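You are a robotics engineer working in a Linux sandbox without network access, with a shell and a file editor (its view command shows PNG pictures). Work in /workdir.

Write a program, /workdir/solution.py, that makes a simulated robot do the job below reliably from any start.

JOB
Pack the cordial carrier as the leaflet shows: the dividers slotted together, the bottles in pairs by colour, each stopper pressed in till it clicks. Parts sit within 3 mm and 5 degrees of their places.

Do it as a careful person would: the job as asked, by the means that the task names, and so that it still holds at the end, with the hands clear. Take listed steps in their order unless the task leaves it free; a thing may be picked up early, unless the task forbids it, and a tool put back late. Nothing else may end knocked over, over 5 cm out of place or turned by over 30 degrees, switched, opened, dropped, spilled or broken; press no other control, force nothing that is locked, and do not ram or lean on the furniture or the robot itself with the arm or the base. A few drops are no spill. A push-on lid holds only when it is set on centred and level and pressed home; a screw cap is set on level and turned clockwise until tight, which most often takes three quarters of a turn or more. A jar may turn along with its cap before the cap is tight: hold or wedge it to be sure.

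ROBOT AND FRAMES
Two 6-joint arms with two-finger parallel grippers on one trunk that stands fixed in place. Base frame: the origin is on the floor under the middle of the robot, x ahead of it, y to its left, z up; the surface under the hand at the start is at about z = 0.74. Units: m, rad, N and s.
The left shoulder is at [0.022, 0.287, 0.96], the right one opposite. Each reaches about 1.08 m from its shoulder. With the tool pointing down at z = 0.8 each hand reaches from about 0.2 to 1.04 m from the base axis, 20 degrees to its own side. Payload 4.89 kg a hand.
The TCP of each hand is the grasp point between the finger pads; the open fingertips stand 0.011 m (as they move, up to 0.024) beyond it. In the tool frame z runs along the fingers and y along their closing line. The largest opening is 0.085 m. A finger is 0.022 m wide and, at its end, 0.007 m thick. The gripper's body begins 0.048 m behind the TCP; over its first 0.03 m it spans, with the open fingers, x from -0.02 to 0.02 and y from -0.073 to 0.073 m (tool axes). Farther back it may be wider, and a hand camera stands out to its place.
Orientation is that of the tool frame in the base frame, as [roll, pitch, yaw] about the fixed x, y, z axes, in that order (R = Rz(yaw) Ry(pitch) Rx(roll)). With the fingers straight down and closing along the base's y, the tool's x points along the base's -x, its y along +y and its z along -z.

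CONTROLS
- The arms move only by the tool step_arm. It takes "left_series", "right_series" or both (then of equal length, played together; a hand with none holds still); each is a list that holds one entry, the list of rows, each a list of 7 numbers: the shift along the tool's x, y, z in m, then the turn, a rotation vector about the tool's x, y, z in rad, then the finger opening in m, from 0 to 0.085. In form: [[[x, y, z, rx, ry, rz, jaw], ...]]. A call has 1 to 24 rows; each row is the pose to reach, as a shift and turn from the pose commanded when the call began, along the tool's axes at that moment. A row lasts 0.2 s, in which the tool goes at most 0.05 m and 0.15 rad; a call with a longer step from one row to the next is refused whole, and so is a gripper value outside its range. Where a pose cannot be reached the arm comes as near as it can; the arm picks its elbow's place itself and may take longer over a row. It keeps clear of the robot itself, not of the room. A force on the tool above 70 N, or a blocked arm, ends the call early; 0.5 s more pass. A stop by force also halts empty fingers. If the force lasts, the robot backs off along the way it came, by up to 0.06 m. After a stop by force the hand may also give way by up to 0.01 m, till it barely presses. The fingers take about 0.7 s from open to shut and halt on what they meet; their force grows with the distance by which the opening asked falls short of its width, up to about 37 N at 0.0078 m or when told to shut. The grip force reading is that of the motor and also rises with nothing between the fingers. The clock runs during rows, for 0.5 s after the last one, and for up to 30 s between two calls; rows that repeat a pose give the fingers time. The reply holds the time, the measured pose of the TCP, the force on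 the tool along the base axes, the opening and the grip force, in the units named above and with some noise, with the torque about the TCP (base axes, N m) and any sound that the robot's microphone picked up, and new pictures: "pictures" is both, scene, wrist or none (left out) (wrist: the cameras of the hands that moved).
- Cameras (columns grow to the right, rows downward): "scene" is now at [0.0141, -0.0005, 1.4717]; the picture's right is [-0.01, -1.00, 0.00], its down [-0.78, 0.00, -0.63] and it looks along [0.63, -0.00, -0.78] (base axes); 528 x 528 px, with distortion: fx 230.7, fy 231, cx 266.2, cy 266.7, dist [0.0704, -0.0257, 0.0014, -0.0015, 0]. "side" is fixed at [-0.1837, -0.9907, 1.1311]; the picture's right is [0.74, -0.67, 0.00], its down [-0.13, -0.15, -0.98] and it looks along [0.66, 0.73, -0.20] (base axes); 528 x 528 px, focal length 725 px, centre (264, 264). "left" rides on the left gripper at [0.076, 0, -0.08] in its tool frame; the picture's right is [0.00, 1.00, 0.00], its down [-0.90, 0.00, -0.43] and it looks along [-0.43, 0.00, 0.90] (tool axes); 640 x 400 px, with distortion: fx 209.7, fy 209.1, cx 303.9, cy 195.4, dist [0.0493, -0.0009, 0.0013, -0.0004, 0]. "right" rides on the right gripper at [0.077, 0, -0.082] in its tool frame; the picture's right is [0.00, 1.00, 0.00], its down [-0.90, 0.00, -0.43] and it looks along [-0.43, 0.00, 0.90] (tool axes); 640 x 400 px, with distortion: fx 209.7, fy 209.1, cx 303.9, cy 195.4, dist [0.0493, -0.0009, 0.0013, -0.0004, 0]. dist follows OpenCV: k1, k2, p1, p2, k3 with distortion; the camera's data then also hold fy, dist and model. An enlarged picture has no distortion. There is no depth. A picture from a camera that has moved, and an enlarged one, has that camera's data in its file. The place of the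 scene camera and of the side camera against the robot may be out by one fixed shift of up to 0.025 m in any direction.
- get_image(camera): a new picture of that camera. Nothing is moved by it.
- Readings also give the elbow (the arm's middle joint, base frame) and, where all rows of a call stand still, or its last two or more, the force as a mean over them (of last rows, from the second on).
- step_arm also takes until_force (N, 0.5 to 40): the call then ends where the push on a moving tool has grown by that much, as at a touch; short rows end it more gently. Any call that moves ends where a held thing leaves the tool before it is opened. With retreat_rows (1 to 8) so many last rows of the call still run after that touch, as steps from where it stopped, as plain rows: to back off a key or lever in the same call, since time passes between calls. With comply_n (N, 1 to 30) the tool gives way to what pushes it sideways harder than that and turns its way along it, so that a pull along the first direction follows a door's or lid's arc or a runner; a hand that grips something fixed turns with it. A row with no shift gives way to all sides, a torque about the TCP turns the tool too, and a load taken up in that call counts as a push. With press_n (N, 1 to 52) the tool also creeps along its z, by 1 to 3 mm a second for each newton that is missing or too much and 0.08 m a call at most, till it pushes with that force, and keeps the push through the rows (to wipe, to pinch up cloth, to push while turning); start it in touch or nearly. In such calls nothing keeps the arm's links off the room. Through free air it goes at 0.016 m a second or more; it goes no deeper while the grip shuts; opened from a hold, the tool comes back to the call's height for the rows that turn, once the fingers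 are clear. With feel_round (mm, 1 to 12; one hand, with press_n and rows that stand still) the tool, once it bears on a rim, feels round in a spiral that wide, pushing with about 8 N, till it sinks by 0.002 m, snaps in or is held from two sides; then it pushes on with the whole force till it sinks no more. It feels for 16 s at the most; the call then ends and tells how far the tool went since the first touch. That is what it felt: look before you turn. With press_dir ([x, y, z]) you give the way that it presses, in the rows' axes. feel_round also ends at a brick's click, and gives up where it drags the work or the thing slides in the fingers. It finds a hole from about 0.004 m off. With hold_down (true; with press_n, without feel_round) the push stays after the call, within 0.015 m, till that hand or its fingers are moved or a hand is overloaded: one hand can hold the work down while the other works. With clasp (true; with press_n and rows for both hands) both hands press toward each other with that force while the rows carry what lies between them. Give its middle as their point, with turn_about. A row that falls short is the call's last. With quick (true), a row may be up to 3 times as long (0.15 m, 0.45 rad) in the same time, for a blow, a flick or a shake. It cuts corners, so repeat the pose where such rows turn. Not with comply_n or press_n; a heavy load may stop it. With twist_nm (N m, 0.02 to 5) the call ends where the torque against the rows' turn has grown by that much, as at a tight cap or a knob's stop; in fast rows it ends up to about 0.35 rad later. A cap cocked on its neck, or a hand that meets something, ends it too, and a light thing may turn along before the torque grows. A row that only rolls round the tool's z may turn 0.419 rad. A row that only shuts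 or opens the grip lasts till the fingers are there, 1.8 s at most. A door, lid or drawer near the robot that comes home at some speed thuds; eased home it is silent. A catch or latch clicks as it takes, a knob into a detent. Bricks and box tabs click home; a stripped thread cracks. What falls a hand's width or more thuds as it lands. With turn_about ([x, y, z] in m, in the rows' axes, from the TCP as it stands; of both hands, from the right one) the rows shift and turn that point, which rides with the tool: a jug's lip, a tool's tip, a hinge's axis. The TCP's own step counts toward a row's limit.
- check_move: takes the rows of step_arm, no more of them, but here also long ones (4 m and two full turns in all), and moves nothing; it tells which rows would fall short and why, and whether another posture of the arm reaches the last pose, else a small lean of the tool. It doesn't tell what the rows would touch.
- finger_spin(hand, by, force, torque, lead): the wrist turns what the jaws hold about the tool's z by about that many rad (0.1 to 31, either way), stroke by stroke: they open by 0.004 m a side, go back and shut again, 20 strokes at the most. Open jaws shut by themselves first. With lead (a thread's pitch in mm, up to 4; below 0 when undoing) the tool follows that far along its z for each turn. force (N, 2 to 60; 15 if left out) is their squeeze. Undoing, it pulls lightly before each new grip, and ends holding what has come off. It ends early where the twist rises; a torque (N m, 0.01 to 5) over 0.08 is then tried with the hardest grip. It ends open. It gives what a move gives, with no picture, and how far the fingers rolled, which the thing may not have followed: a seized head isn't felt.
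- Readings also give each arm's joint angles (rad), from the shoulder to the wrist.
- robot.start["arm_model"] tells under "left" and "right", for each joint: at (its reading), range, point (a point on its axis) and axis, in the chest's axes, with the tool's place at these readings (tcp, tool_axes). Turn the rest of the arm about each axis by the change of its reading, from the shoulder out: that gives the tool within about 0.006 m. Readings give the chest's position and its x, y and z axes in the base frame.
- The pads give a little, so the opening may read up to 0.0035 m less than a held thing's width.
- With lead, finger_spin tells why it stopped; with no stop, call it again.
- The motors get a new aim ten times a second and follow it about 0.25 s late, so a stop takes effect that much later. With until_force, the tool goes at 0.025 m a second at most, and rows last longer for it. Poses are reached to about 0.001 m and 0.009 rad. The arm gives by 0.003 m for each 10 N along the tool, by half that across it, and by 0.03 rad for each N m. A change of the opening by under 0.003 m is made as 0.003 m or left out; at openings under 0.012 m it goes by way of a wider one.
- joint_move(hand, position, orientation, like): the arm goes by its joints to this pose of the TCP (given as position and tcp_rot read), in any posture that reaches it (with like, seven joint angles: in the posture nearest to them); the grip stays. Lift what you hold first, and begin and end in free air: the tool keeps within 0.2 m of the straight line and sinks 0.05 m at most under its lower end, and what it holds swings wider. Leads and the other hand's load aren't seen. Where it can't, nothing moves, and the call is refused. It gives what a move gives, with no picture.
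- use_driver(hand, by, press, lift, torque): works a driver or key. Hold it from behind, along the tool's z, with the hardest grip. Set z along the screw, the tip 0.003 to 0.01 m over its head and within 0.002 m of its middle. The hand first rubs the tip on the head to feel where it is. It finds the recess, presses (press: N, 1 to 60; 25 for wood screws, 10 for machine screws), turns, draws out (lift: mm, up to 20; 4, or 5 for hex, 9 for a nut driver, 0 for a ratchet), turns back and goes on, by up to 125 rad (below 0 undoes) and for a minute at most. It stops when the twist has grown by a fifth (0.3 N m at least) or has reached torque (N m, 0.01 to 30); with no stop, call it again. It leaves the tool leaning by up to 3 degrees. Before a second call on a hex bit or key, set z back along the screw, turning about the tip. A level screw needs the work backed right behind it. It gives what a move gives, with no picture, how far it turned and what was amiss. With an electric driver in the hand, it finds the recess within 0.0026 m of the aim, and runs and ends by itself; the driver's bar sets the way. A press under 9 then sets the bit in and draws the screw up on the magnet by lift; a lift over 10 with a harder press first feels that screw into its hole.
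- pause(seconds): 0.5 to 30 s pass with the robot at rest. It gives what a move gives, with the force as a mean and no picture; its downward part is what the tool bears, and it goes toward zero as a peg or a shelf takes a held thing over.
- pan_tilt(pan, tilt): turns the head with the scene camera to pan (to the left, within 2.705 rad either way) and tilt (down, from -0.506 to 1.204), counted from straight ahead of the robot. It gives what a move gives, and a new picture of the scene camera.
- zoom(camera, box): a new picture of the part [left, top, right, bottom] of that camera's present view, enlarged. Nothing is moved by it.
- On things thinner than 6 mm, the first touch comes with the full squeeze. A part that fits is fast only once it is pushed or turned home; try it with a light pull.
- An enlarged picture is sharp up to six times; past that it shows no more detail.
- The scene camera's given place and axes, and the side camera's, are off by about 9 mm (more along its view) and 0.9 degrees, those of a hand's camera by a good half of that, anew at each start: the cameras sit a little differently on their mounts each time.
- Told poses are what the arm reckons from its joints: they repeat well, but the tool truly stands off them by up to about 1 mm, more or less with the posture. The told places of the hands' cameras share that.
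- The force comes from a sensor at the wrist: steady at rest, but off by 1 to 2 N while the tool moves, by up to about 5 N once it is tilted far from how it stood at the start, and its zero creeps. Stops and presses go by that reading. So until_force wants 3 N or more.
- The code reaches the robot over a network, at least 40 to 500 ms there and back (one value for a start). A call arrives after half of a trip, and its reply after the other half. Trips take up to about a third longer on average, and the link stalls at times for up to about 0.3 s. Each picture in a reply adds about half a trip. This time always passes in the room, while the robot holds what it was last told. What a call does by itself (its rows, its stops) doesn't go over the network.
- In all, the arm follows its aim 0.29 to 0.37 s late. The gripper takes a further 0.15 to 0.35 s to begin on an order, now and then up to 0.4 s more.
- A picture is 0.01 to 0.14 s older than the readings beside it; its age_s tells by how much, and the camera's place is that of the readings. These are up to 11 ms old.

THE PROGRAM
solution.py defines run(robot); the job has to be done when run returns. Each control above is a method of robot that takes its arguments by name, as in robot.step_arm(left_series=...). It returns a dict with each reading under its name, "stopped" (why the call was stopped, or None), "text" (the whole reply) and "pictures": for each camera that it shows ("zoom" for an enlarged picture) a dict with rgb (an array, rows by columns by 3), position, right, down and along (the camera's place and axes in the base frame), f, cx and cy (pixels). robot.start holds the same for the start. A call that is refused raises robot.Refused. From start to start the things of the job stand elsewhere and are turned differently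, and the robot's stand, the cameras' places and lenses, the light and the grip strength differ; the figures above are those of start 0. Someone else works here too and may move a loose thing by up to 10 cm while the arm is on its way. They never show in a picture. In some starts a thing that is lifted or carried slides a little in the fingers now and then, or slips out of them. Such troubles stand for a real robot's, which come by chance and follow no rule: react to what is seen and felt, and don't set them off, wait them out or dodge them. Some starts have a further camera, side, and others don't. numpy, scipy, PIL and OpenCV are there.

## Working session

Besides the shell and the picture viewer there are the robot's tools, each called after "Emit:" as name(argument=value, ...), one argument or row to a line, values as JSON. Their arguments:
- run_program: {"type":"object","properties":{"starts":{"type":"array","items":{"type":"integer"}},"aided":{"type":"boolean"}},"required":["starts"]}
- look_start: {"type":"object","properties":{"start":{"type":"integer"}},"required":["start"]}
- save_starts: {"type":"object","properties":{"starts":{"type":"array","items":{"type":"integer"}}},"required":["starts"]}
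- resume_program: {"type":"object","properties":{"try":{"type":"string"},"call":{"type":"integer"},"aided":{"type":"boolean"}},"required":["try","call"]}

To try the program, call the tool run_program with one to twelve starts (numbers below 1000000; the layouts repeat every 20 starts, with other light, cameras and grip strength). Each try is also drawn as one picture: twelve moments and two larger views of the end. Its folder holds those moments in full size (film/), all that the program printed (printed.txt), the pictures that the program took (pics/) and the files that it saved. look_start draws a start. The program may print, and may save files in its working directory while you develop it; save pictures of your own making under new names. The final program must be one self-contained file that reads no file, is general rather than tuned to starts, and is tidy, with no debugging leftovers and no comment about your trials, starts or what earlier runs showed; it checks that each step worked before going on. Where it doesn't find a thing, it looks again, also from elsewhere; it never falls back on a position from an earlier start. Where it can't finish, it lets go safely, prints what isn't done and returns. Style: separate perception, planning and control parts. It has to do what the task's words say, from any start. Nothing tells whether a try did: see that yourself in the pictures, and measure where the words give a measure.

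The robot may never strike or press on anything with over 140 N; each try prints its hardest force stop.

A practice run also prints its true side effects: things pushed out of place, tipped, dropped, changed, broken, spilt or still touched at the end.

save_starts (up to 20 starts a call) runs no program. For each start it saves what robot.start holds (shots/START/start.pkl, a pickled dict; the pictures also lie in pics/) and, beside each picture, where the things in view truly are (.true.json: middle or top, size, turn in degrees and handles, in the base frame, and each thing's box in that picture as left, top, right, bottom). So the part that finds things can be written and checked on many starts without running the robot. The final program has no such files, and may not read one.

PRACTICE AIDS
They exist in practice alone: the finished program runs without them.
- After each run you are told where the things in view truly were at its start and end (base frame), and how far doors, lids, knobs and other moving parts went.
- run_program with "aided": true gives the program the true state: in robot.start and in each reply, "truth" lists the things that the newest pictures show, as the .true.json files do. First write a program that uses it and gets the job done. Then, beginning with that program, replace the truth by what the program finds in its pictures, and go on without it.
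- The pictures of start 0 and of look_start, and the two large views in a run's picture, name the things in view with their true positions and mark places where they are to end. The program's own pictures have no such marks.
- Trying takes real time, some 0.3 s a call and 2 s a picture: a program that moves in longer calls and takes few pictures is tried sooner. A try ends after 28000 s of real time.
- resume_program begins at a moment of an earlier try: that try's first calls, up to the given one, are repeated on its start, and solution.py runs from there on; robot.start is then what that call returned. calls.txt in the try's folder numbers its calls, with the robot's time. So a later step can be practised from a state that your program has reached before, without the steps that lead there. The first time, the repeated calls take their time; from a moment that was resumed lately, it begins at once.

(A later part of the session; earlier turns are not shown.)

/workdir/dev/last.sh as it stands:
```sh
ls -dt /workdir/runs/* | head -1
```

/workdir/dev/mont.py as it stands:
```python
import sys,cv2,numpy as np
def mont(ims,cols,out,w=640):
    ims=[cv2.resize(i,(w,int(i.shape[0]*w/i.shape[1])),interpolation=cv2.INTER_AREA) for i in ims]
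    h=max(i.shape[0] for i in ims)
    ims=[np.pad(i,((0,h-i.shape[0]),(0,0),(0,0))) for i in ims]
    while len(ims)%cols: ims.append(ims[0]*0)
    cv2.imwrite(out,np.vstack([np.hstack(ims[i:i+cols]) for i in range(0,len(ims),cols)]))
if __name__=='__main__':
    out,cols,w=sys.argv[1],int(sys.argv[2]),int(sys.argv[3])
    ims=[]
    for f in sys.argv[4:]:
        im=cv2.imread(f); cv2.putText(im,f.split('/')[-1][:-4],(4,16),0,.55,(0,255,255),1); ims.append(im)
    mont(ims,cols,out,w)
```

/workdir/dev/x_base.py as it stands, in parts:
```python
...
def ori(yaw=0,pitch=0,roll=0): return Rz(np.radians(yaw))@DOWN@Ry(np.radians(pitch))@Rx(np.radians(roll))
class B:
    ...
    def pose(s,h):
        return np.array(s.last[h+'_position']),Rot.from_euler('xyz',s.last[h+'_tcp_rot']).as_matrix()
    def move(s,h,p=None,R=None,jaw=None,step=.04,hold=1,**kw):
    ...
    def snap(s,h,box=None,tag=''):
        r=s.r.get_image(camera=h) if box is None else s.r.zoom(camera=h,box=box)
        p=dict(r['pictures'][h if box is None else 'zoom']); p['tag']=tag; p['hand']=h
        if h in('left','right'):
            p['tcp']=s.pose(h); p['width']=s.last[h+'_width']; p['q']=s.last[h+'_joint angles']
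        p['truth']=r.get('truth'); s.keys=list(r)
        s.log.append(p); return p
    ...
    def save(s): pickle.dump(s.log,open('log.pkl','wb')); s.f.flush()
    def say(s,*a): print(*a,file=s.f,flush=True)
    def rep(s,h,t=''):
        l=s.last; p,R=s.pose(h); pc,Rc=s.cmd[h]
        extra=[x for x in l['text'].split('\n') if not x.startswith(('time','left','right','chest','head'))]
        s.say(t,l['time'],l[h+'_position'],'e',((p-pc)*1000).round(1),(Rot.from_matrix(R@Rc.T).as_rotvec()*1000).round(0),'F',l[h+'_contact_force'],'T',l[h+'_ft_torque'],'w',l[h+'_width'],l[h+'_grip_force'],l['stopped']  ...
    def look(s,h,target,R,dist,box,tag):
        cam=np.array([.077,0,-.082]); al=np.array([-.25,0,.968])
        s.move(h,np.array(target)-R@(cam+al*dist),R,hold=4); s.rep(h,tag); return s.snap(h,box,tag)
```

View /workdir/pics/a.png

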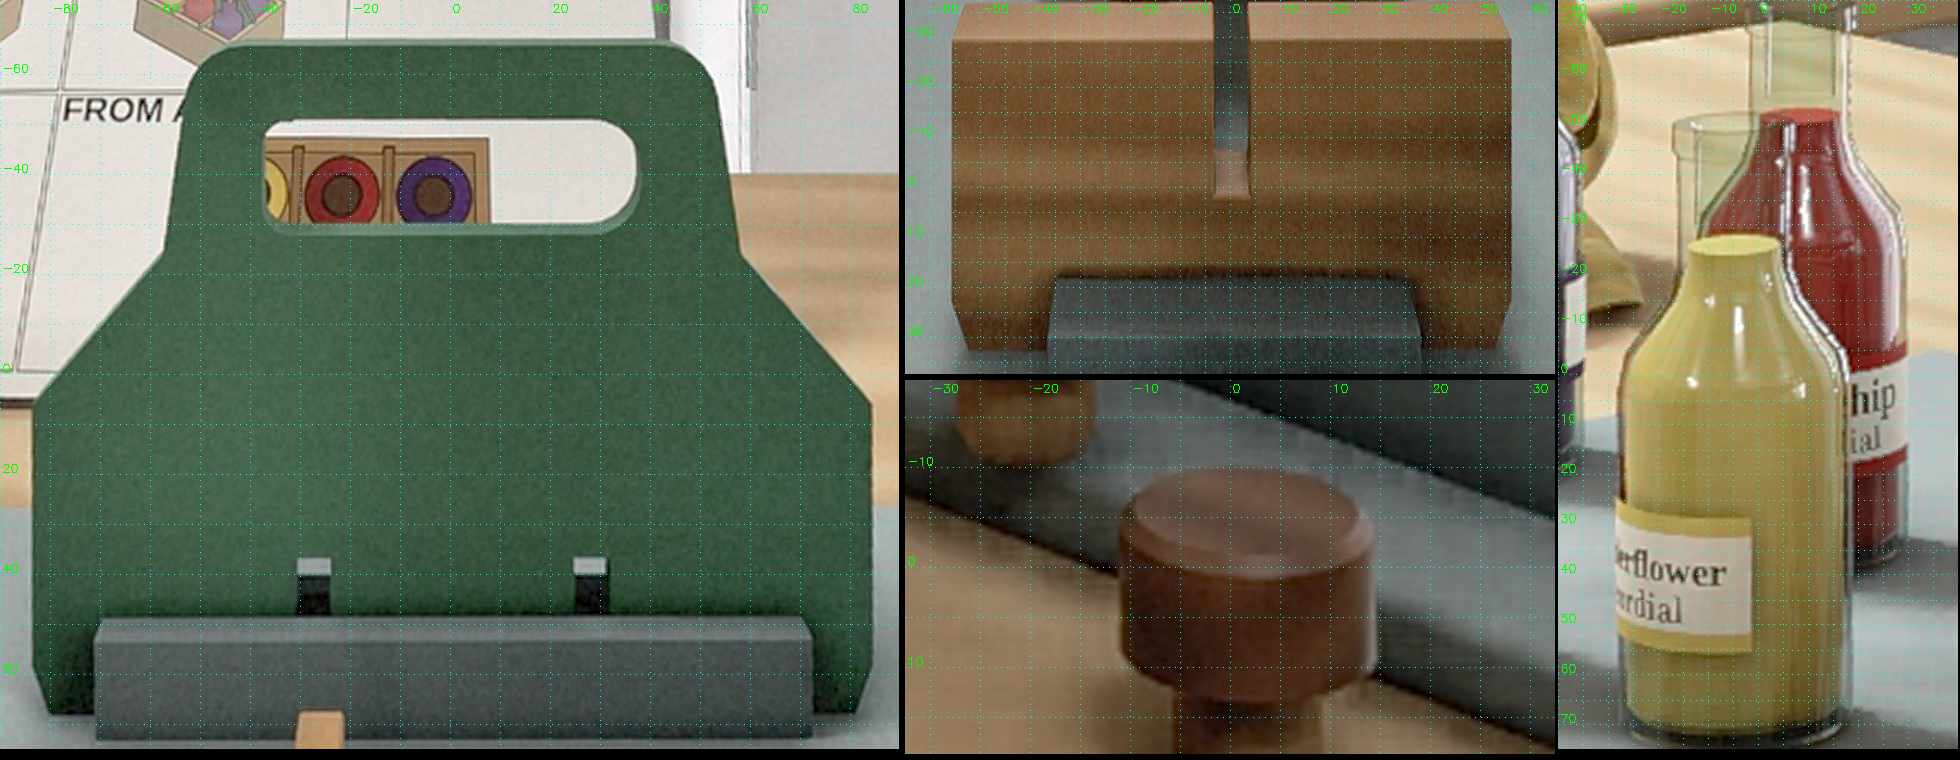

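```bash
cd /workdir; cat dev/x_base.py > solution.py; cat >> solution.py <<'E'
def run(robot):
    b=B(robot)
    try: job(robot,b)
    finally: b.save()
def job(robot,b):
    T={}
    def upd(t):
        return t['things'] if isinstance(t,dict) else t
    all0=upd(robot.start['truth'])
    hd=[x for x in all0 if x['name']=='handle divider'][0]
    o=np.array([hd['centre'][0]-.105,hd['centre'][1]+.235,0])
    def near(pic,name,p):
        c=[x for x in upd(pic['truth']) if name in x['name']]
        c.sort(key=lambda x:np.linalg.norm(np.array(x['centre'])-p))
        return c[0] if c else None
    def shot(h,box,tag):
        p=b.snap(h,None,tag+'_full'); 
        if box: q=b.snap(h,box,tag); q['truth']=p['truth']
        return p
    W=[184,70,424,300]
    b.move('left',[.5,.4,1.1],ori())
    h='right'
    def carry(h,name,p,R,gz,jaw,lift,dst,dz,tag,force=8):
        b.move(h,[p[0],p[1],lift],R,jaw=jaw,hold=2)
        x=near(shot(h,W,tag+'_pre'),name,p)
        if x is None or np.linalg.norm(np.array(x['centre'])-p)>.002:
            b.say('MOVED',name,p,x)
            if x is None or x['tilt']>3: return
            p=np.array(x['centre']); b.move(h,[p[0],p[1],lift],R,hold=2)
        b.move(h,[p[0],p[1],p[2]+gz],hold=2); b.move(h,jaw=0,hold=1); b.rep(h,tag+' grip')
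        b.move(h,[p[0],p[1],p[2]+gz+.025],step=.012,hold=0); b.move(h,[p[0],p[1],lift],hold=0)
        if b.last['stopped']: b.rep(h,'LIFT')
        b.move(h,[dst[0],dst[1],lift],hold=1)
        if b.last['stopped']: b.rep(h,'CARRY')
        b.move(h,[dst[0],dst[1],dst[2]+gz+dz],hold=2)
        pic=shot(h,W,tag+'_held'); x=near(pic,name,b.pose(h)[0]-[0,0,gz])
        b.say('  inhand',x and ((np.array(x['centre'])-b.pose(h)[0]+[0,0,gz])*1000).round(1),x and x['tilt'],b.last[h+'_width'],b.last[h+'_contact_force'])
        b.move(h,[dst[0],dst[1],dst[2]+gz-.004],step=.005,until_force=force); b.rep(h,f'  down {dst[2]+gz:.4f}')
        if 'cork' in name:
            b.move(h,hold=6,press_n=30); b.rep(h,'  press')
        b.move(h,jaw=jaw,hold=1); q=b.cmd[h][0]; b.move(h,[q[0],q[1],lift],hold=0)
    for y0,y1 in((-.155,.028),(-.215,-.028)):
        carry(h,'short',o+[-.03,y0,.782],ori(),.034,.025,.905,o+[0,y1,.79],.07,'short')
    b.move(h,[o[0],o[1]-.1,.99])
    b.move(h,o+[.105,-.235,.99],ori(90))
    carry(h,'handle',o+[.105,-.235,.818],ori(90),.06,.025,.97,o+[0,0,.826],.07,'handle')
    b.move(h,o+[-.05,-.3,1.05],ori())
    h='left'
    for name,y in(('elder',.056),('rose',0),('sloe',-.056)):
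        bs=[x for x in all0 if name in x['name']]
        for x,dx in zip(bs,(.028,-.028)):
            if x['tilt']>3: b.say('skip',x); continue
            p=np.array(x['centre']); b.move(h,[p[0],p[1],1.03],ori())
            carry(h,name,p,ori(),.062,.04,1.03,o+[dx,y,.818],.07,name)
    b.move(h,[.5,.4,1.1],ori())
    h='right'
    b.look(h,o+[0,0,.86],ori(0,14),.2,[194,85,414,222],'mouths'); pic=shot(h,None,'mouths')
    bs=[x for x in upd(pic['truth']) if 'gift' in x['name'] and abs(x['centre'][1]-o[1])<.08]
    b.say([(x['name'][0],((np.array(x['centre'])-o)*1000).round(1).tolist(),x['tilt']) for x in bs])
    cs=[x for x in all0 if 'cork' in x['name'] and x['tilt']<3]
    for k,(c,x) in enumerate(zip(cs,bs)):
        off=np.array([[0,0,0],[.001,0,0],[0,.001,0],[.002,0,0],[0,.002,0],[0,0,0]][k])
        carry(h,'cork',np.array(c['centre']),ori(),.026,.036,.96,np.array([*x['centre'][:2],.879])+off,.02,'cork',force=6)
    b.look(h,o+[0,0,.86],ori(0,14),.2,[194,85,414,222],'end'); pic=shot(h,None,'end')
    b.say([(x['name'][0],((np.array(x['centre'])-o)*1000).round(1).tolist(),x['tilt']) for x in upd(pic['truth'])])
    b.snap('scene',[250,145,360,230],'leaf')
E
```

```text
(no output)
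```

Emit:
run_program(
  starts=[0],
  aided=true,
)

```text
start 0: the program ran to its end; ended at 328 s after 219 calls; force stops 1, the hardest at 70 N; side effects: none; picture: runs/005_start0/film.png
truly, at the start (base frame, m): short divider middle [0.64, -0.2, 0.782], turned 0.0 degrees; short divider middle [0.64, -0.26, 0.782], turned 0.0 degrees; handle divider middle [0.775, -0.28, 0.818], turned -90.0 degrees; elderflower gift bottle middle [0.615, 0.31, 0.81], turned 12.0 degrees; elderflower gift bottle middle [0.61, 0.12, 0.81], turned -90.0 degrees; rosehip gift bottle middle [0.59, 0.198, 0.81], turned 168.0 degrees; rosehip gift bottle middle [0.699, 0.22, 0.81], turned -19.0 degrees; sloe gift bottle middle [0.693, 0.335, 0.81], turned 82.0 degrees; sloe gift bottle middle [0.709, 0.112, 0.81], turned 87.0 degrees; cork stopper middle [0.513, -0.39, 0.754], turned 98.0 degrees; cork stopper middle [0.541, -0.336, 0.765], turned -96.0 degrees; cork stopper middle [0.64, -0.399, 0.769], turned -90.0 degrees; cork stopper middle [0.64, -0.341, 0.769], turned -90.0 degrees; cork stopper middle [0.698, -0.399, 0.769], turned -90.0 degrees; cork stopper middle [0.673, -0.3, 0.765], turned 100.0 degrees; bottle carrier middle [0.67, -0.045, 0.786], turned -90.0 degrees
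truly, at the end (base frame, m): short divider middle [0.67, -0.016, 0.79], turned 0.0 degrees; short divider middle [0.67, -0.072, 0.79], turned 0.0 degrees; handle divider middle [0.67, -0.045, 0.826], turned -90.0 degrees; elderflower gift bottle middle [0.697, 0.011, 0.818], turned 12.0 degrees; elderflower gift bottle middle [0.643, 0.011, 0.818], turned -91.0 degrees; rosehip gift bottle middle [0.697, -0.045, 0.818], turned 167.0 degrees; rosehip gift bottle middle [0.644, -0.045, 0.818], turned -21.0 degrees; sloe gift bottle middle [0.693, 0.334, 0.81], turned 77.0 degrees; sloe gift bottle middle [0.642, -0.101, 0.818], turned 87.0 degrees; cork stopper middle [0.857, -0.084, 0.752], turned 46.0 degrees; cork stopper middle [0.445, 0.069, 0.754], turned -106.0 degrees; cork stopper middle [0.697, -0.045, 0.877], turned -91.0 degrees; cork stopper middle [0.644, -0.045, 0.877], turned -89.0 degrees; cork stopper middle [0.645, -0.102, 0.886], turned -102.0 degrees; cork stopper middle [0.673, -0.3, 0.765], turned 100.0 degrees; bottle carrier middle [0.67, -0.045, 0.786], turned -90.0 degrees
```

```bash
cd /workdir; d=$(sh dev/last.sh); sed -e 's/stopped in row.*got"\]/STOP/' -e 's/ e \[[^]]*\] \[[^]]*\]//' $d/log.txt | cut -c1-420
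```

```text
short grip 8.9 [0.6392, -0.1998, 0.8158] F [0.2, -1.0, 0.4] T [-0.08, 0.04, 0.01] w 0.0061 35.5  
  inhand [ 0.2  0.6 -3.5] 0 0.0061 [0.4, 0.3, -0.1]
  down 0.8240 19.1 [0.67, -0.0167, 0.8274] F [-0.5, 0.3, 1.5] T [-0.06, -0.03, -0.01] w 0.0061 35.8 STOP
short grip 28.5 [0.6402, -0.2604, 0.8161] F [0.0, 0.1, -0.4] T [-0.02, 0.01, 0.0] w 0.0061 35.8  
  inhand [-0.5  0.1 -0.2] 0 0.0061 [-0.1, 0.6, 0.0]
  down 0.8240 38.9 [0.6698, -0.0729, 0.8238] F [0.3, 0.4, 1.1] T [-0.05, 0.02, 0.0] w 0.0061 35.8 STOP
handle grip 52.2 [0.7751, -0.2797, 0.8778] F [-0.2, 0.0, 0.7] T [-0.01, -0.04, 0.0] w 0.0057 34.7  
  inhand [-0.5 -0.9  0.2] 0 0.0057 [-0.3, -0.1, -0.5]
  down 0.8860 62.9 [0.6704, -0.0447, 0.8857] F [0.3, 0.8, 0.7] T [-0.09, 0.0, -0.01] w 0.0057 35.2 STOP
elder grip 77.4 [0.6147, 0.3097, 0.872] F [0.5, 1.0, 0.8] T [-0.14, 0.05, 0.01] w 0.0232 37.4  
  inhand [ 0.6  0.3 -0.2] 0 0.0232 [0.1, 0.7, -1.5]
  down 0.8800 89.2 [0.698, 0.0107, 0.8801] F [-0.7, 2.2, 5.9] T [-0.14, 0.2, 0.0] w 0.0232 36.9  
elder grip 100.2 [0.6095, 0.1199, 0.8725] F [0.8, 1.0, 0.4] T [-0.16, 0.1, 0.02] w 0.0239 36.8  
  inhand [0.  0.1 0. ] 0 0.0239 [1.0, 0.7, -1.1]
  down 0.8800 111.0 [0.6418, 0.0108, 0.8805] F [1.3, 1.2, -1.8] T [-0.18, 0.18, 0.0] w 0.0239 36.8 STOP
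rose grip 121.6 [0.5903, 0.1976, 0.8719] F [0.7, 1.2, 1.2] T [-0.15, 0.11, 0.01] w 0.0232 36.8  
  inhand [-0.2 -0.5  0.4] 0 0.0232 [0.9, 0.5, -1.4]
  down 0.8800 133.3 [0.6984, -0.0455, 0.8801] F [0.3, -0.1, -1.0] T [0.0, 0.01, 0.0] w 0.0232 36.7 STOP
rose grip 144.2 [0.699, 0.2198, 0.872] F [1.0, 1.1, -0.2] T [-0.11, 0.12, 0.03] w 0.0224 36.8  
  inhand [-0.5 -0.7 -0.5] 0 0.0224 [0.6, -0.2, -1.8]
  down 0.8800 155.8 [0.6422, -0.0455, 0.8798] F [1.3, 0.3, -1.3] T [-0.05, 0.18, 0.02] w 0.0224 36.7 STOP
sloe grip 167.5 [0.6931, 0.335, 0.8718] F [0.4, 1.3, 1.4] T [-0.18, 0.04, 0.02] w 0.0236 37.1  
  inhand [ 11.  213.6 -77.8] 0 0.0 [0.2, 0.4, 0.5]
  down 0.8800 181.6 [0.6981, -0.1012, 0.8761] F [0.2, 0.5, 0.4] T [-0.06, 0.02, 0.0] w 0.0 25.4  
sloe grip 192.8 [0.7091, 0.1115, 0.872] F [0.4, 0.5, 0.6] T [-0.05, 0.05, 0.01] w 0.0239 37.0  
  inhand [ 0.3 -0.2 -0.3] 0 0.0239 [-0.3, 0.2, -1.3]
  down 0.8800 204.6 [0.6422, -0.1011, 0.88] F [-0.5, 0.6, -1.6] T [-0.06, -0.04, 0.02] w 0.0239 37.1 STOP
mouths 214.9 [0.7222, -0.045, 0.9613] F [0.7, 0.6, 0.6] T [-0.1, 0.06, -0.02] w 0.0247 0.0  
[('e', [28.0, 56.0, 818.0], 0), ('e', [-27.0, 56.0, 818.0], 0), ('r', [28.0, -1.0, 818.0], 0), ('r', [-28.0, -1.0, 818.0], 0), ('s', [-28.0, -56.0, 818.0], 0)]
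cork grip 223.2 [0.5137, -0.3907, 0.7787] F [0.1, -0.1, 0.4] T [0.01, 0.0, -0.02] w 0.0247 36.7  
  inhand [-1.7  0.   1.4] 0 0.0247 [0.5, 0.2, 0.2]
  down 0.9050 232.9 [0.6972, 0.0109, 0.9152] F [-0.1, 0.0, 1.2] T [0.0, -0.02, -0.02] w 0.0247 36.9 STOP
  press 235.1 [0.7008, 0.0114, 0.9066] F [4.7, -0.8, 25.8] T [0.02, 0.01, -0.02] w 0.0243 37.3  
cork grip 245.9 [0.535, -0.3374, 0.7817] F [0.0, 0.1, 0.7] T [-0.03, 0.01, -0.01] w 0.0247 36.7  
  inhand [5.2 0.8 9.8] 0 0.0247 [0.2, 0.5, 0.6]
  down 0.9050 254.9 [0.6409, 0.0104, 0.9068] F [0.1, 0.1, 1.0] T [-0.02, 0.04, -0.02] w 0.0247 36.6 STOP
  press 257.1 [0.6397, 0.0111, 0.8994] F [-5.0, -0.2, 26.6] T [-0.14, -0.08, -0.02] w 0.0243 36.5  
cork grip 268.1 [0.6408, -0.4, 0.7924] F [-0.5, 0.5, 3.7] T [0.02, 0.03, -0.01] w 0.0247 36.8  ['stops so far: 1, the hardest at 70 N']
  inhand [-2.2  0.3  3.1] 0 0.0247 [0.1, 0.8, 0.1]
  down 0.9050 277.2 [0.6982, -0.0442, 0.9137] F [0.3, 0.2, 0.7] T [-0.07, 0.07, -0.01] w 0.0247 37.2 STOP
  press 279.4 [0.6987, -0.0449, 0.895] F [-1.1, -1.8, 20.4] T [-0.14, 0.03, 0.02] w 0.0247 36.5  ['heard: snap', 'stops so far: 1, the hardest at 70 N']
cork grip 289.9 [0.6388, -0.3407, 0.7921] F [-3.1, -1.3, 18.0] T [-0.18, 0.13, -0.04] w 0.0247 36.9  ['stops so far: 1, the hardest at 70 N']
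  inhand [0.5 0.3 3.2] 0 0.0247 [0.4, 0.2, -0.6]
  down 0.9050 298.4 [0.6436, -0.0453, 0.9137] F [0.3, 0.9, 0.5] T [-0.14, 0.05, -0.02] w 0.0247 36.9 STOP
  press 300.6 [0.644, -0.0455, 0.8944] F [-2.5, -0.6, 22.4] T [-0.12, 0.07, -0.04] w 0.0247 36.6  ['heard: snap', 'stops so far: 1, the hardest at 70 N']
cork grip 311.4 [0.6982, -0.4001, 0.792] F [-3.9, -3.3, 18.6] T [-0.05, 0.06, -0.04] w 0.0247 37.0  ['stops so far: 1, the hardest at 70 N']
  inhand [-0.6  0.8  2.8] 1 0.0247 [0.2, 0.6, 0.2]
  down 0.9050 319.9 [0.6419, -0.0984, 0.9139] F [0.0, -0.1, 1.5] T [-0.01, -0.01, -0.03] w 0.0247 36.5 STOP
  press 322.1 [0.6428, -0.0981, 0.9051] F [-1.0, -0.6, 22.5] T [0.0, 0.07, 0.0] w 0.0247 37.0  ['stops so far: 1, the hardest at 70 N']
end 327.4 [0.722, -0.0456, 0.9499] F [0.8, 0.8, 0.4] T [-0.12, 0.09, -0.02] w 0.0361 0.0  ['stops so far: 1, the hardest at 70 N']
[('s', [0.0, 29.0, 790.0], 0), ('s', [0.0, -27.0, 790.0], 0), ('h', [0.0, 0.0, 826.0], 1), ('e', [27.0, 56.0, 818.0], 0), ('e', [-27.0, 56.0, 818.0], 0), ('r', [27.0, 0.0, 818.0], 0), ('r', [-26.0, 0.0, 818.0], 0), ('s', [23.0, 379.0, 810.0], 0), ('s', [-28.0, -56.0, 818.0], 0), ('c', [187.0, -39.0, 752.0], 90), ('c', [-225.0, 114.0, 754.0], 180), ('c', [27.0, 0.0, 877.0], 0), ('c', [-26.0, 0.0, 877.0], 0), ('c', [-2
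```

```bash
cd /workdir; cat > dev/show.py <<'E'
import sys,pickle,cv2,numpy as np; sys.path.insert(0,'/workdir/dev')
from mont import mont
L=pickle.load(open(sys.argv[1]+'/log.pkl','rb'))
if len(sys.argv)<3: print(' '.join(f"{i}:{p['tag']}" for i,p in enumerate(L) if '_full' not in p['tag'])); sys.exit()
cols,w=int(sys.argv[2]),int(sys.argv[3]); ims=[]
for i in sys.argv[4:]:
    p=L[int(i)]; im=p['rgb'][:400,:,::-1].copy() if p['hand']!='scene' else p['rgb'][:,:,::-1].copy(); cv2.putText(im,f"{i} {p['tag']}",(4,16),0,.55,(0,255,255),1); ims.append(im)
mont(ims,cols,'/workdir/pics/a.png',w)
E
python3 dev/show.py runs/005_start0; python3 dev/show.py runs/005_start0 3 520 9 11 13 15 27 36 39 45 49 
```

```text
1:short_pre 3:short_held 5:short_pre 7:short_held 9:handle_pre 11:handle_held 13:elder_pre 15:elder_held 17:elder_pre 19:elder_held 21:rose_pre 23:rose_held 25:rose_pre 27:rose_held 29:sloe_pre 31:sloe_held 33:sloe_pre 35:sloe_held 36:mouths 39:cork_pre 41:cork_held 43:cork_pre 45:cork_held 47:cork_pre 49:cork_held 51:cork_pre 53:cork_held 55:cork_pre 57:cork_held 58:end 60:leaf
```

View /workdir/pics/a.png

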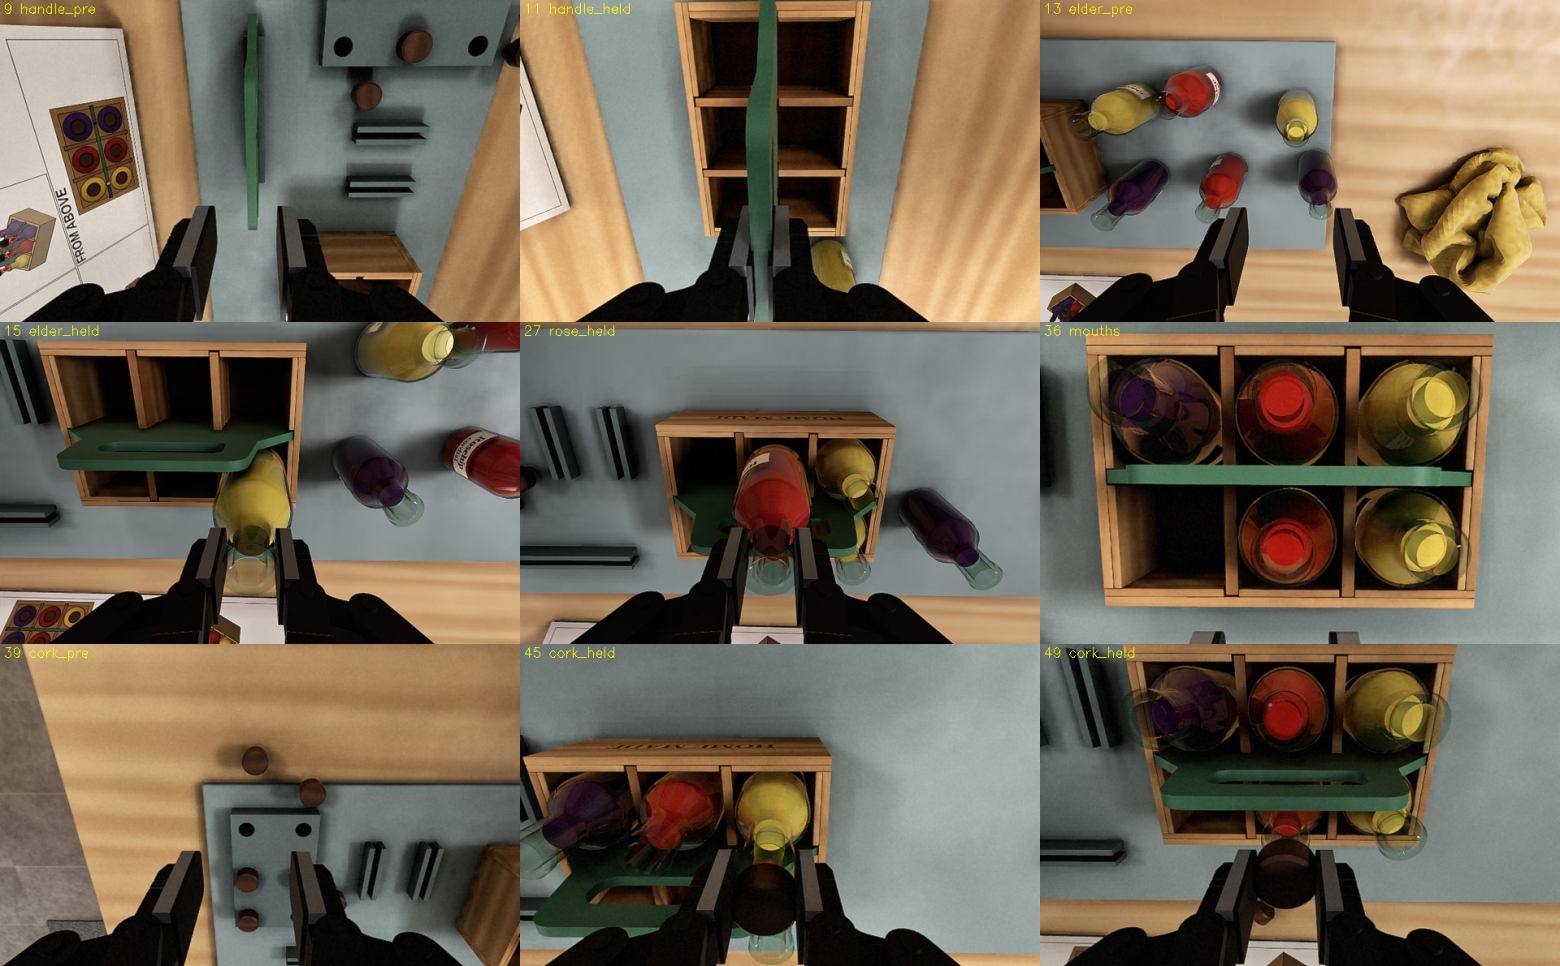

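```bash
cd /workdir; cat > dev/collect.py <<'E'
import numpy as np, cv2, pickle, time
from scipy.spatial.transform import Rotation as Rot
DOWN=np.diag([-1.,1.,-1.])
def rot(q): return Rot.from_euler('ZYX',q[3:6]).as_matrix()@DOWN
def P(p,yaw=0,pitch=0,roll=0): return np.r_[p,np.radians([yaw,pitch,roll])]
CAM=np.array([.0765,0,-.081]); CR=np.array([[0,-.902,-.4317],[1,0,0],[0,-.4317,.902]])
class B:
    def __init__(s,robot):
        s.r=robot; s.last=robot.start; s.jaw={h:.085 for h in('left','right')}; s.log=[]; s.yaw={h:0 for h in s.jaw}; s.f=open('log.txt','w')
        s.K={h:robot.start['pictures'][h] for h in s.jaw}; s.T=robot.start['truth']
    def pose(s,h):
        e=Rot.from_matrix(Rot.from_euler('xyz',s.last[h+'_tcp_rot']).as_matrix()@DOWN).as_euler('ZYX')
        e[0]=s.yaw[h]+(e[0]-s.yaw[h]+np.pi)%(2*np.pi)-np.pi
        return np.r_[s.last[h+'_position'],e]
    def go(s,h,*W,jaw=None,step=.04,hold=0,**kw):
        if jaw is not None: s.jaw[h]=jaw
        a=s.pose(h); path=[]
        for w in W or [a]:
            n=max(1,int(np.ceil(max(np.linalg.norm(w[:3]-a[:3])/step,np.linalg.norm(w[3:]-a[3:])/.12))))
            path+=[a+(w-a)*i/n for i in range(1,n+1)]; a=w
        path+=[a]*hold
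        k=int(np.ceil(len(path)/22))
        for part in np.array_split(np.array(path),k):
            a=s.pose(h); R0=rot(a)
            rows=[[*(R0.T@(w[:3]-a[:3])),*Rot.from_matrix(R0.T@rot(w)).as_rotvec(),s.jaw[h]] for w in part]
            s.last=s.r.step_arm(**{h+'_series':[np.array(rows).tolist()]},pictures='none',**kw)
            s.yaw[h]=part[-1][3]
            if s.last['stopped']:
                if 'as much as was asked' not in s.last['stopped']: s.say('STOP',s.last['time'],s.pose(h)[:3],s.last['stopped'][:150],s.extra())
                break
        return s.last['stopped']
    def extra(s): return [x[:150] for x in s.last['text'].split('\n') if not x.startswith(('time','left','right','chest','head','stopped','truth'))]
    def snap(s,h,c=None,rad=.05,tag=''):
        q=s.pose(h); R=rot(q); K=s.K[h]
        if c is None: r=s.r.get_image(camera=h); p=dict(r['pictures'][h])
        else:
            d=CR.T@(R.T@(np.array(c)-q[:3])-CAM); u=K['cx']+K['f']*d[0]/d[2]; v=K['cy']+K['f']*d[1]/d[2]
            hh=np.clip(K['f']*rad/d[2],33.4,199); u=np.clip(u,hh*1.6,640-hh*1.6); v=np.clip(v,hh,400-hh)
            r=s.r.zoom(camera=h,box=[int(u-hh*1.6),int(v-hh),int(u+hh*1.6),int(v+hh)]); p=dict(r['pictures']['zoom'])
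        p.update(tag=tag,hand=h,pose=q,width=s.last[h+'_width'],truth=r.get('truth'),time=s.last['time'])
        p['rgb']=cv2.imencode('.png',p['rgb'])[1]
        if p['truth']: s.T=p['truth']
        s.log.append(p); return p
    def save(s): pickle.dump(s.log,open('log.pkl','wb'))
    def say(s,*a): print(*a,file=s.f,flush=True)
    def vp(s,c,dist,yaw=0,pitch=0,roll=0,off=14):
        q=P(c,yaw,pitch,roll); a=np.radians(off); q[:3]-=rot(q)@(CAM+dist*np.array([-np.sin(a),0,np.cos(a)])); return q
    def look(s,h,c,dist,rad,tag,**k):
        s.go(h,s.vp(c,dist,**k),hold=2); return s.snap(h,c if rad else None,rad,tag)
def up(q,z): q=q.copy(); q[2]=z; return q
def run(robot):
    b=B(robot)
    try: job(robot,b)
    finally: b.save()
def job(robot,b):
    th=lambda t:t['things'] if isinstance(t,dict) else t
    all0=th(b.T)
    hd=[x for x in all0 if x['name']=='handle divider'][0]
    o=np.array([hd['centre'][0]-.105,hd['centre'][1]+.235,0])
    def near(name,p):
        c=[x for x in th(b.T) if name in x['name']]
        c.sort(key=lambda x:np.linalg.norm(np.array(x['centre'])-p))
        return c[0] if c else None
    park={'left':P([.45,.55,1.1]),'right':P([.45,-.55,1.1])}
    b.go('right',park['right'])
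    for h,sg in(('left',1),('right',-1)):
        b.look(h,o+[.02,0,.75],.42,None,'wide',off=8)
        for yaw,pitch,roll in[(0,0,0),(-70*sg,0,0),(70*sg,0,0),(0,-20,0),(0,22,0)]:
            b.look(h,o+[0,0,.82],.24,.115,'cal',yaw=yaw,pitch=pitch,roll=roll)
        b.go(h,up(b.vp(o+[0,0,.82],.24),1.05))
        for d in([-.06,.25],[.06,.42]):
            b.look(h,o+[d[0],sg*d[1],.75],.38,.22,'survey',off=8)
        for x in all0:
            c=np.array(x['centre'])
            if h=='right' and 'cork' in x['name']:
                b.look(h,c,.27,.035,'cork_a',off=0); b.look(h,c,.27,.035,'cork_b',off=25)
            if h=='left' and 'gift' in x['name'] and x['tilt']>3:
                b.look(h,c,.27,.09,'lying_a',off=0); b.look(h,c,.27,.09,'lying_b',off=25)
        if h=='left': b.go(h,up(b.pose(h),1.1),park[h])
    def carry(h,name,p,yaw,gz,jaw,lift,dst,dz,rad,force=8):
      for attempt in range(3):
        q=b.pose(h); b.go(h,up(q,max(lift,q[2])),P([p[0],p[1],max(lift,q[2])],yaw),P([p[0],p[1],p[2]+gz+.045],yaw),jaw=jaw,hold=2)
        b.snap(h,p,rad,name+'_pre'); 
        if not b.log[-1]['truth']: b.snap(h,tag='full'); b.log[-2]['truth']=b.T; b.log.pop()
        x=near(name,p)
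        if x is None or np.linalg.norm(np.array(x['centre'])-p)>.002:
            b.say('MOVED',b.last['time'],name,p,x and (x['centre'],x['tilt']))
            if x is None or x['tilt']>3: return
            p=np.array(x['centre']); continue
        if b.go(h,P(p+[0,0,gz],yaw),step=.01,hold=1,until_force=8): b.say('BLOCKED',name); continue
        b.go(h,jaw=0,hold=1)
        if b.last[h+'_width']<.003: b.say('MISS',name); b.go(h,jaw=jaw); continue
        g=b.pose(h)[:3]-p; t0=b.last['time']
        if name=='cork': view=b.vp(dst,.19,off=0); view[2]=max(view[2],lift)
        else: view=P(dst+[0,0,gz+dz],yaw)
        if b.go(h,P(p+[0,0,gz+.025],yaw),step=.012) or b.go(h,P([p[0],p[1],lift],yaw),up(view,max(lift,view[2])),view,hold=2) or b.last[h+'_width']<.003:
            q=b.pose(h); b.go(h,up(q,1.05),jaw=jaw); b.snap(h,tag='lost'); x=near(name,q[:3]-g)
            b.say('LOST',name,'t',b.last['time']-t0,'from',p,'hand',(q[:3]-g).round(3),x and (x['centre'],x['tilt']))
            if x is None or x['tilt']>3: return
            p=np.array(x['centre']); continue
        q=b.pose(h)
        if name=='cork': b.snap(h,dst,.03,'mouth'); b.snap(h,q[:3]-g,.02,name+'_held')
        else: b.snap(h,q[:3]-g,rad,name+'_held')
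        if not b.log[-1]['truth']: b.snap(h,tag='full'); b.log[-2]['truth']=b.T; b.log.pop()
        x=near(name,q[:3]-g); e=np.array(x['centre'])-q[:3]+g
        if abs(e).max()>.0012 or x['tilt']>0: b.say('SLID',name,(e*1000).round(1),x['tilt']); g=g-e
        goal=P(dst+g,yaw); pre=goal+[0,0,dz-(.003 if name!='cork' else 0),0,0,0]
        if name=='cork': b.go(h,up(pre,view[2]),pre,hold=1)
        errs=[]
        for i in range(3):
            b.go(h,pre,hold=1); errs.append(((b.pose(h)-pre)*1000).round(1).tolist())
        if name in('short','handle'): b.say('  settle',errs)
        b.go(h,goal-[0,0,.004,0,0,0],step=.005,until_force=force); d=((b.pose(h)-goal)[:3]*1000).round(1)
        if name=='cork':
            b.go(h,hold=7,press_n=30); b.say('  cork',d,((b.pose(h)-goal)[:3]*1000).round(1),b.last[h+'_contact_force'],b.extra())
        elif abs(d[2])>1.5: b.say('  down',name,d)
        b.go(h,jaw=jaw,hold=1); b.go(h,up(b.pose(h),lift)); return
    h='right'
    for y0,y1 in((-.155,.028),(-.215,-.028)):
        carry(h,'short',o+[-.03,y0,.782],0,.034,.025,.905,o+[0,y1,.79],.07,.075)
    b.go(h,up(b.pose(h),.99))
    carry(h,'handle',o+[.105,-.235,.818],90,.06,.025,.97,o+[0,0,.826],.07,.125)
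    b.look(h,o+[0,0,.82],.28,.115,'divs')
    b.go(h,up(b.pose(h),1.1),park[h])
    h='left'
    for name,y in(('elder',.056),('rose',0),('sloe',-.056)):
        bs=[x for x in all0 if name in x['name']]
        for x,dx in zip(bs,(.028,-.028)):
            if x['tilt']>3: continue
            carry(h,name,np.array(x['centre']),0,.062,.04,1.03,o+[dx,y,.818],.07,.07)
    b.go(h,up(b.pose(h),1.1),park[h])
    h='right'
    b.look(h,o+[0,0,.86],.22,.095,'mouths',off=0); b.snap(h,tag='full')
    bs=[x for x in th(b.T) if 'gift' in x['name'] and abs(x['centre'][1]-o[1])<.08]
    cs=[x for x in all0 if 'cork' in x['name'] and x['tilt']<3]
    for c,x in zip(cs,bs[::-1]):
        carry(h,'cork',np.array(c['centre']),0,.0275,.036,.96,np.array([*x['centre'][:2],.877]),.022,.03,force=6)
    b.look(h,o+[0,0,.86],.22,.095,'end',off=0); b.look(h,o+[0,0,.86],.25,.11,'end',off=25,pitch=-15)
    b.go(h,up(b.pose(h),1.1),park[h])
    K=robot.start['pictures']['scene']; d=np.array([K['right'],K['down'],K['along']])@(o+[.29,-.11,.86]-K['position']); u=K['cx']+K['f']*d[0]/d[2]; v=K['cy']+K['f']*d[1]/d[2]
    p=dict(robot.zoom(camera='scene',box=[int(u-50),int(v-50),int(u+50),int(v+50)])['pictures']['zoom']); p.update(tag='leaf',hand='scene',rgb=cv2.imencode('.png',p['rgb'])[1]); b.log.append(p)
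E
cp dev/collect.py solution.py
```

```text
(no output)
```

Emit:
run_program(
  starts=[2,4],
  aided=true,
)

```text
start 2: the program ran to its end; ended at 414 s after 241 calls; force stops 0; side effects: none; picture: runs/006_start2/film.png
truly, at the start (base frame, m): short divider middle [0.69, -0.2, 0.782], turned 0.0 degrees; short divider middle [0.69, -0.26, 0.782], turned 0.0 degrees; handle divider middle [0.825, -0.28, 0.818], turned -90.0 degrees; elderflower gift bottle middle [0.671, 0.318, 0.81], turned -69.0 degrees; elderflower gift bottle middle [0.645, 0.134, 0.81], turned -99.0 degrees; rosehip gift bottle middle [0.66, 0.205, 0.81], turned -90.0 degrees; rosehip gift bottle middle [0.735, 0.215, 0.81], turned -47.0 degrees; sloe gift bottle middle [0.77, 0.29, 0.81], turned -90.0 degrees; sloe gift bottle middle [0.77, 0.12, 0.81], turned -90.0 degrees; cork stopper middle [0.563, -0.427, 0.754], turned -65.0 degrees; cork stopper middle [0.641, -0.305, 0.765], turned 149.0 degrees; cork stopper middle [0.696, -0.493, 0.754], turned 124.0 degrees; cork stopper middle [0.69, -0.341, 0.769], turned -90.0 degrees; cork stopper middle [0.797, -0.396, 0.763], turned 88.0 degrees; cork stopper middle [0.748, -0.341, 0.769], turned -90.0 degrees; bottle carrier middle [0.72, -0.045, 0.786], turned -90.0 degrees
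truly, at the end (base frame, m): short divider middle [0.72, -0.017, 0.79], turned 0.0 degrees; short divider middle [0.72, -0.073, 0.79], turned 0.0 degrees; handle divider middle [0.72, -0.045, 0.826], turned -90.0 degrees; elderflower gift bottle middle [0.749, 0.011, 0.818], turned -69.0 degrees; elderflower gift bottle middle [0.692, 0.011, 0.818], turned -99.0 degrees; rosehip gift bottle middle [0.749, -0.045, 0.818], turned -90.0 degrees; rosehip gift bottle middle [0.693, -0.045, 0.818], turned -47.0 degrees; sloe gift bottle middle [0.749, -0.102, 0.818], turned -90.0 degrees; sloe gift bottle middle [0.691, -0.1, 0.818], turned -90.0 degrees; cork stopper middle [0.563, -0.427, 0.754], turned -65.0 degrees; cork stopper middle [0.691, -0.1, 0.877], turned 148.0 degrees; cork stopper middle [0.696, -0.493, 0.754], turned 124.0 degrees; cork stopper middle [0.749, -0.102, 0.877], turned -90.0 degrees; cork stopper middle [0.797, -0.396, 0.763], turned 88.0 degrees; cork stopper middle [0.693, -0.045, 0.877], turned -90.0 degrees

start 4: the program ran to its end; ended at 470 s after 264 calls; force stops 0; side effects: none; picture: runs/006_start4/film.png
truly, at the start (base frame, m): short divider middle [0.59, -0.25, 0.782], turned 0.0 degrees; short divider middle [0.59, -0.31, 0.782], turned 0.0 degrees; handle divider middle [0.725, -0.33, 0.818], turned -90.0 degrees; elderflower gift bottle middle [0.578, 0.297, 0.81], turned -58.0 degrees; elderflower gift bottle middle [0.56, 0.07, 0.81], turned -90.0 degrees; rosehip gift bottle middle [0.56, 0.155, 0.81], turned -90.0 degrees; rosehip gift bottle middle [0.654, 0.198, 0.81], turned 30.0 degrees; sloe gift bottle middle [0.667, 0.38, 0.763], turned -180.0 degrees; sloe gift bottle middle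 [0.683, 0.105, 0.81], turned -45.0 degrees; cork stopper middle [0.455, -0.447, 0.754], turned -180.0 degrees; cork stopper middle [0.498, -0.347, 0.765], turned -101.0 degrees; cork stopper middle [0.583, -0.491, 0.765], turned 165.0 degrees; cork stopper middle [0.627, -0.349, 0.765], turned 65.0 degrees; cork stopper middle [0.642, -0.504, 0.754], turned 26.0 degrees; cork stopper middle [0.686, -0.392, 0.765], turned -139.0 degrees; bottle carrier middle [0.62, -0.095, 0.786], turned -90.0 degrees
truly, at the end (base frame, m): short divider middle [0.62, -0.067, 0.79], turned 0.0 degrees; short divider middle [0.62, -0.123, 0.79], turned 0.0 degrees; handle divider middle [0.619, -0.094, 0.826], turned -90.0 degrees; elderflower gift bottle middle [0.649, -0.038, 0.818], turned -67.0 degrees; elderflower gift bottle middle [0.593, -0.039, 0.818], turned -91.0 degrees; rosehip gift bottle middle [0.649, -0.095, 0.818], turned -90.0 degrees; rosehip gift bottle middle [0.593, -0.094, 0.818], turned 28.0 degrees; sloe gift bottle middle [0.667, 0.38, 0.763], turned -180.0 degrees; sloe gift bottle middle [0.593, -0.15, 0.818], turned -46.0 degrees; cork stopper middle [0.593, -0.15, 0.877], turned -180.0 degrees; cork stopper middle [0.593, -0.094, 0.877], turned -101.0 degrees; cork stopper middle [0.649, -0.095, 0.877], turned 168.0 degrees; cork stopper middle [0.593, -0.039, 0.877], turned 63.0 degrees; cork stopper middle [0.649, -0.038, 0.878], turned 32.0 degrees; cork stopper middle [0.686, -0.392, 0.765], turned -139.0 degrees; yellow t-shirt middle [0.728, 0.509, 0.773], its own corners (two of the hem, then the upper outer ends) [[0.713, 0.465, 0.741], [0.709, 0.52, 0.741], [0.709, 0.608, 0.741], [0.78, 0.463, 0.741]], the middle of its top edge [0.73,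 0.538, 0.797], 19% lying open
```

```bash
cd /workdir; for d in $(ls -d runs/* | tail -2); do echo $d; cut -c1-260 $d/log.txt; done
```

```text
runs/006_start2
  settle [[0.3, -0.3, -0.3, -1.6, 2.0, 5.6], [0.3, -0.3, 0.5, -1.6, 2.0, -3.6], [0.4, 0.6, -0.6, -1.6, 2.0, -3.6]]
  settle [[0.7, 0.3, 0.4, -1.6, 2.0, -3.6], [-0.5, 0.4, 0.4, -1.6, 2.0, -3.6], [-0.5, -0.7, 0.0, 7.6, 0.0, 5.6]]
  settle [[-0.6, -0.1, 0.3, 5.8, 5.0, -1.6], [-0.2, -0.3, -0.9, -5.2, -5.0, 4.6], [0.5, -0.1, -0.4, 4.8, 5.0, -1.6]]
SLID rose [-0.5 -0.4  0.5] 1
  cork [0.  0.5 1.5] [ 1.   0.5 -8.8] [-2.7, 1.3, 22.4] ['heard: snap']
  cork [0.  0.2 1.2] [  1.3   0.6 -11. ] [-2.9, -1.0, 22.3] ['heard: snap']
SLID cork [-0.3  0.1 -0.9] 1
  cork [0.3 0.1 0.5] [  1.5   0.4 -13.8] [-1.7, -1.0, 17.9] ['heard: snap']
runs/006_start4
  settle [[0.2, 0.5, 0.3, -1.6, -2.0, 0.6], [0.1, -0.8, -0.9, -1.6, -2.0, 0.6], [0.5, 0.5, 0.2, 6.6, 6.0, -0.6]]
SLID short [0.5 0.4 0.1] 1
  settle [[0.3, 0.0, 0.3, -1.6, 5.0, 0.4], [0.1, 0.0, 0.1, -1.6, -4.0, 0.4], [0.1, 0.0, 0.2, -1.6, -4.0, 0.4]]
SLID handle [ 0.3 -0.6  0.3] 1
  settle [[0.2, -0.1, 0.0, 6.8, -4.0, 0.6], [0.3, 0.0, -0.2, -2.2, 5.0, 0.4], [-1.0, -0.2, 0.5, -2.2, -3.0, -0.6]]
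SLID rose [ 0.6 -0.2  0.6] 1
SLID sloe [ 0.8 -0.5  0.7] 1
SLID cork [-1.1  1.2 -0.5] 2
  cork [ 0.  -0.2  0.8] [ 1.1 -0.1 -6.3] [-2.9, -2.0, 29.8] ['heard: snap']
  cork [ 0.6 -0.6  1. ] [  1.6  -0.2 -11.8] [-1.3, -1.7, 19.8] ['heard: snap']
  cork [0.1 0.3 3.2] [ 1.7  0.8 -5. ] [-2.6, -2.3, 26.5] ['heard: snap']
SLID cork [-0.5  0.9  0.2] 1
  cork [0.2 0.3 1.5] [ 1.6  0.6 -5.3] [-2.4, -3.5, 29.3] ['heard: snap']
SLID cork [ 0.   0.3 -0.3] 1
  cork [0.  0.1 1. ] [  0.7   0.6 -12.7] [0.5, -1.6, 20.4] []
```

```bash
cd /workdir; cat > solution.py <<'E'
import numpy as np
def run(robot):
    f=open('log.txt','w')
    def st(v,n=2):
        r=robot.step_arm(right_series=[[list(v)+[.085]]*n],pictures='none')
        return np.r_[np.array(r['right_position'])*1000,np.array(r['right_tcp_rot'])*1000%(2000*np.pi)],np.array(r['right_joint angles'])*1000
    a,q0=st([0]*6)
    for k,d in((0,.0002),(1,.0002),(2,.0002),(3,.002),(4,.002),(5,.002)):
        out=[]
        a,q0=st([0]*6)
        for i in range(14):
            v=[0.]*6; v[k]=d if i<8 else -d
            m,q=st(v); e=m-a; e[3:]=(e[3:]+1000*np.pi)%(2000*np.pi)-1000*np.pi; out.append(e)
        out=np.array(out); print(k,d,out[:,k].round(1).tolist(),'others',abs(np.delete(out,k,1)).max(0).round(1).tolist(),file=f)
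    a,q0=st([0]*6)
    for i in range(10):
        st([.01,.01,-.02,.03,.03,.03],1); m,q=st([0,0,0,0,0,0],1)
        from scipy.spatial.transform import Rotation as R
        w=R.from_rotvec([.03,.03,.03]); back=-w.inv().apply([.01,.01,-.02])
        m,q=st([*(back+[0,.0002,0]),-.03,-.03,-.03+.0],2); print((m-a).round(1).tolist(),(q-q0).round().tolist(),file=f)
    f.close()
E
```

```text
(no output)
```

Emit:
run_program(
  starts=[0],
)

```text
start 0: the program ran to its end; ended at 140 s after 122 calls; force stops 0; side effects: none; picture: runs/007_start0/film.png
truly, at the start (base frame, m): short divider middle [0.64, -0.2, 0.782], turned 0.0 degrees; short divider middle [0.64, -0.26, 0.782], turned 0.0 degrees; handle divider middle [0.775, -0.28, 0.818], turned -90.0 degrees; elderflower gift bottle middle [0.615, 0.31, 0.81], turned 12.0 degrees; elderflower gift bottle middle [0.61, 0.12, 0.81], turned -90.0 degrees; rosehip gift bottle middle [0.59, 0.198, 0.81], turned 168.0 degrees; rosehip gift bottle middle [0.699, 0.22, 0.81], turned -19.0 degrees; sloe gift bottle middle [0.693, 0.335, 0.81], turned 82.0 degrees; sloe gift bottle middle [0.709, 0.112, 0.81], turned 87.0 degrees; cork stopper middle [0.513, -0.39, 0.754], turned 98.0 degrees; cork stopper middle [0.541, -0.336, 0.765], turned -96.0 degrees; cork stopper middle [0.64, -0.399, 0.769], turned -90.0 degrees; cork stopper middle [0.64, -0.341, 0.769], turned -90.0 degrees; cork stopper middle [0.698, -0.399, 0.769], turned -90.0 degrees; cork stopper middle [0.673, -0.3, 0.765], turned 100.0 degrees; bottle carrier middle [0.67, -0.045, 0.786], turned -90.0 degrees
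truly, at the end (base frame, m): short divider middle [0.64, -0.2, 0.782], turned 0.0 degrees; short divider middle [0.64, -0.26, 0.782], turned 0.0 degrees; handle divider middle [0.775, -0.28, 0.818], turned -90.0 degrees; elderflower gift bottle middle [0.615, 0.31, 0.81], turned 12.0 degrees; elderflower gift bottle middle [0.61, 0.12, 0.81], turned -90.0 degrees; rosehip gift bottle middle [0.59, 0.198, 0.81], turned 168.0 degrees; rosehip gift bottle middle [0.699, 0.22, 0.81], turned -19.0 degrees; sloe gift bottle middle [0.693, 0.335, 0.81], turned 82.0 degrees; sloe gift bottle middle [0.709, 0.112, 0.81], turned 87.0 degrees; cork stopper middle [0.513, -0.39, 0.754], turned 98.0 degrees; cork stopper middle [0.541, -0.336, 0.765], turned -96.0 degrees; cork stopper middle [0.64, -0.399, 0.769], turned -90.0 degrees; cork stopper middle [0.64, -0.341, 0.769], turned -90.0 degrees; cork stopper middle [0.698, -0.399, 0.769], turned -90.0 degrees; cork stopper middle [0.673, -0.3, 0.765], turned 100.0 degrees; bottle carrier middle [0.67, -0.045, 0.786], turned -90.0 degrees
```

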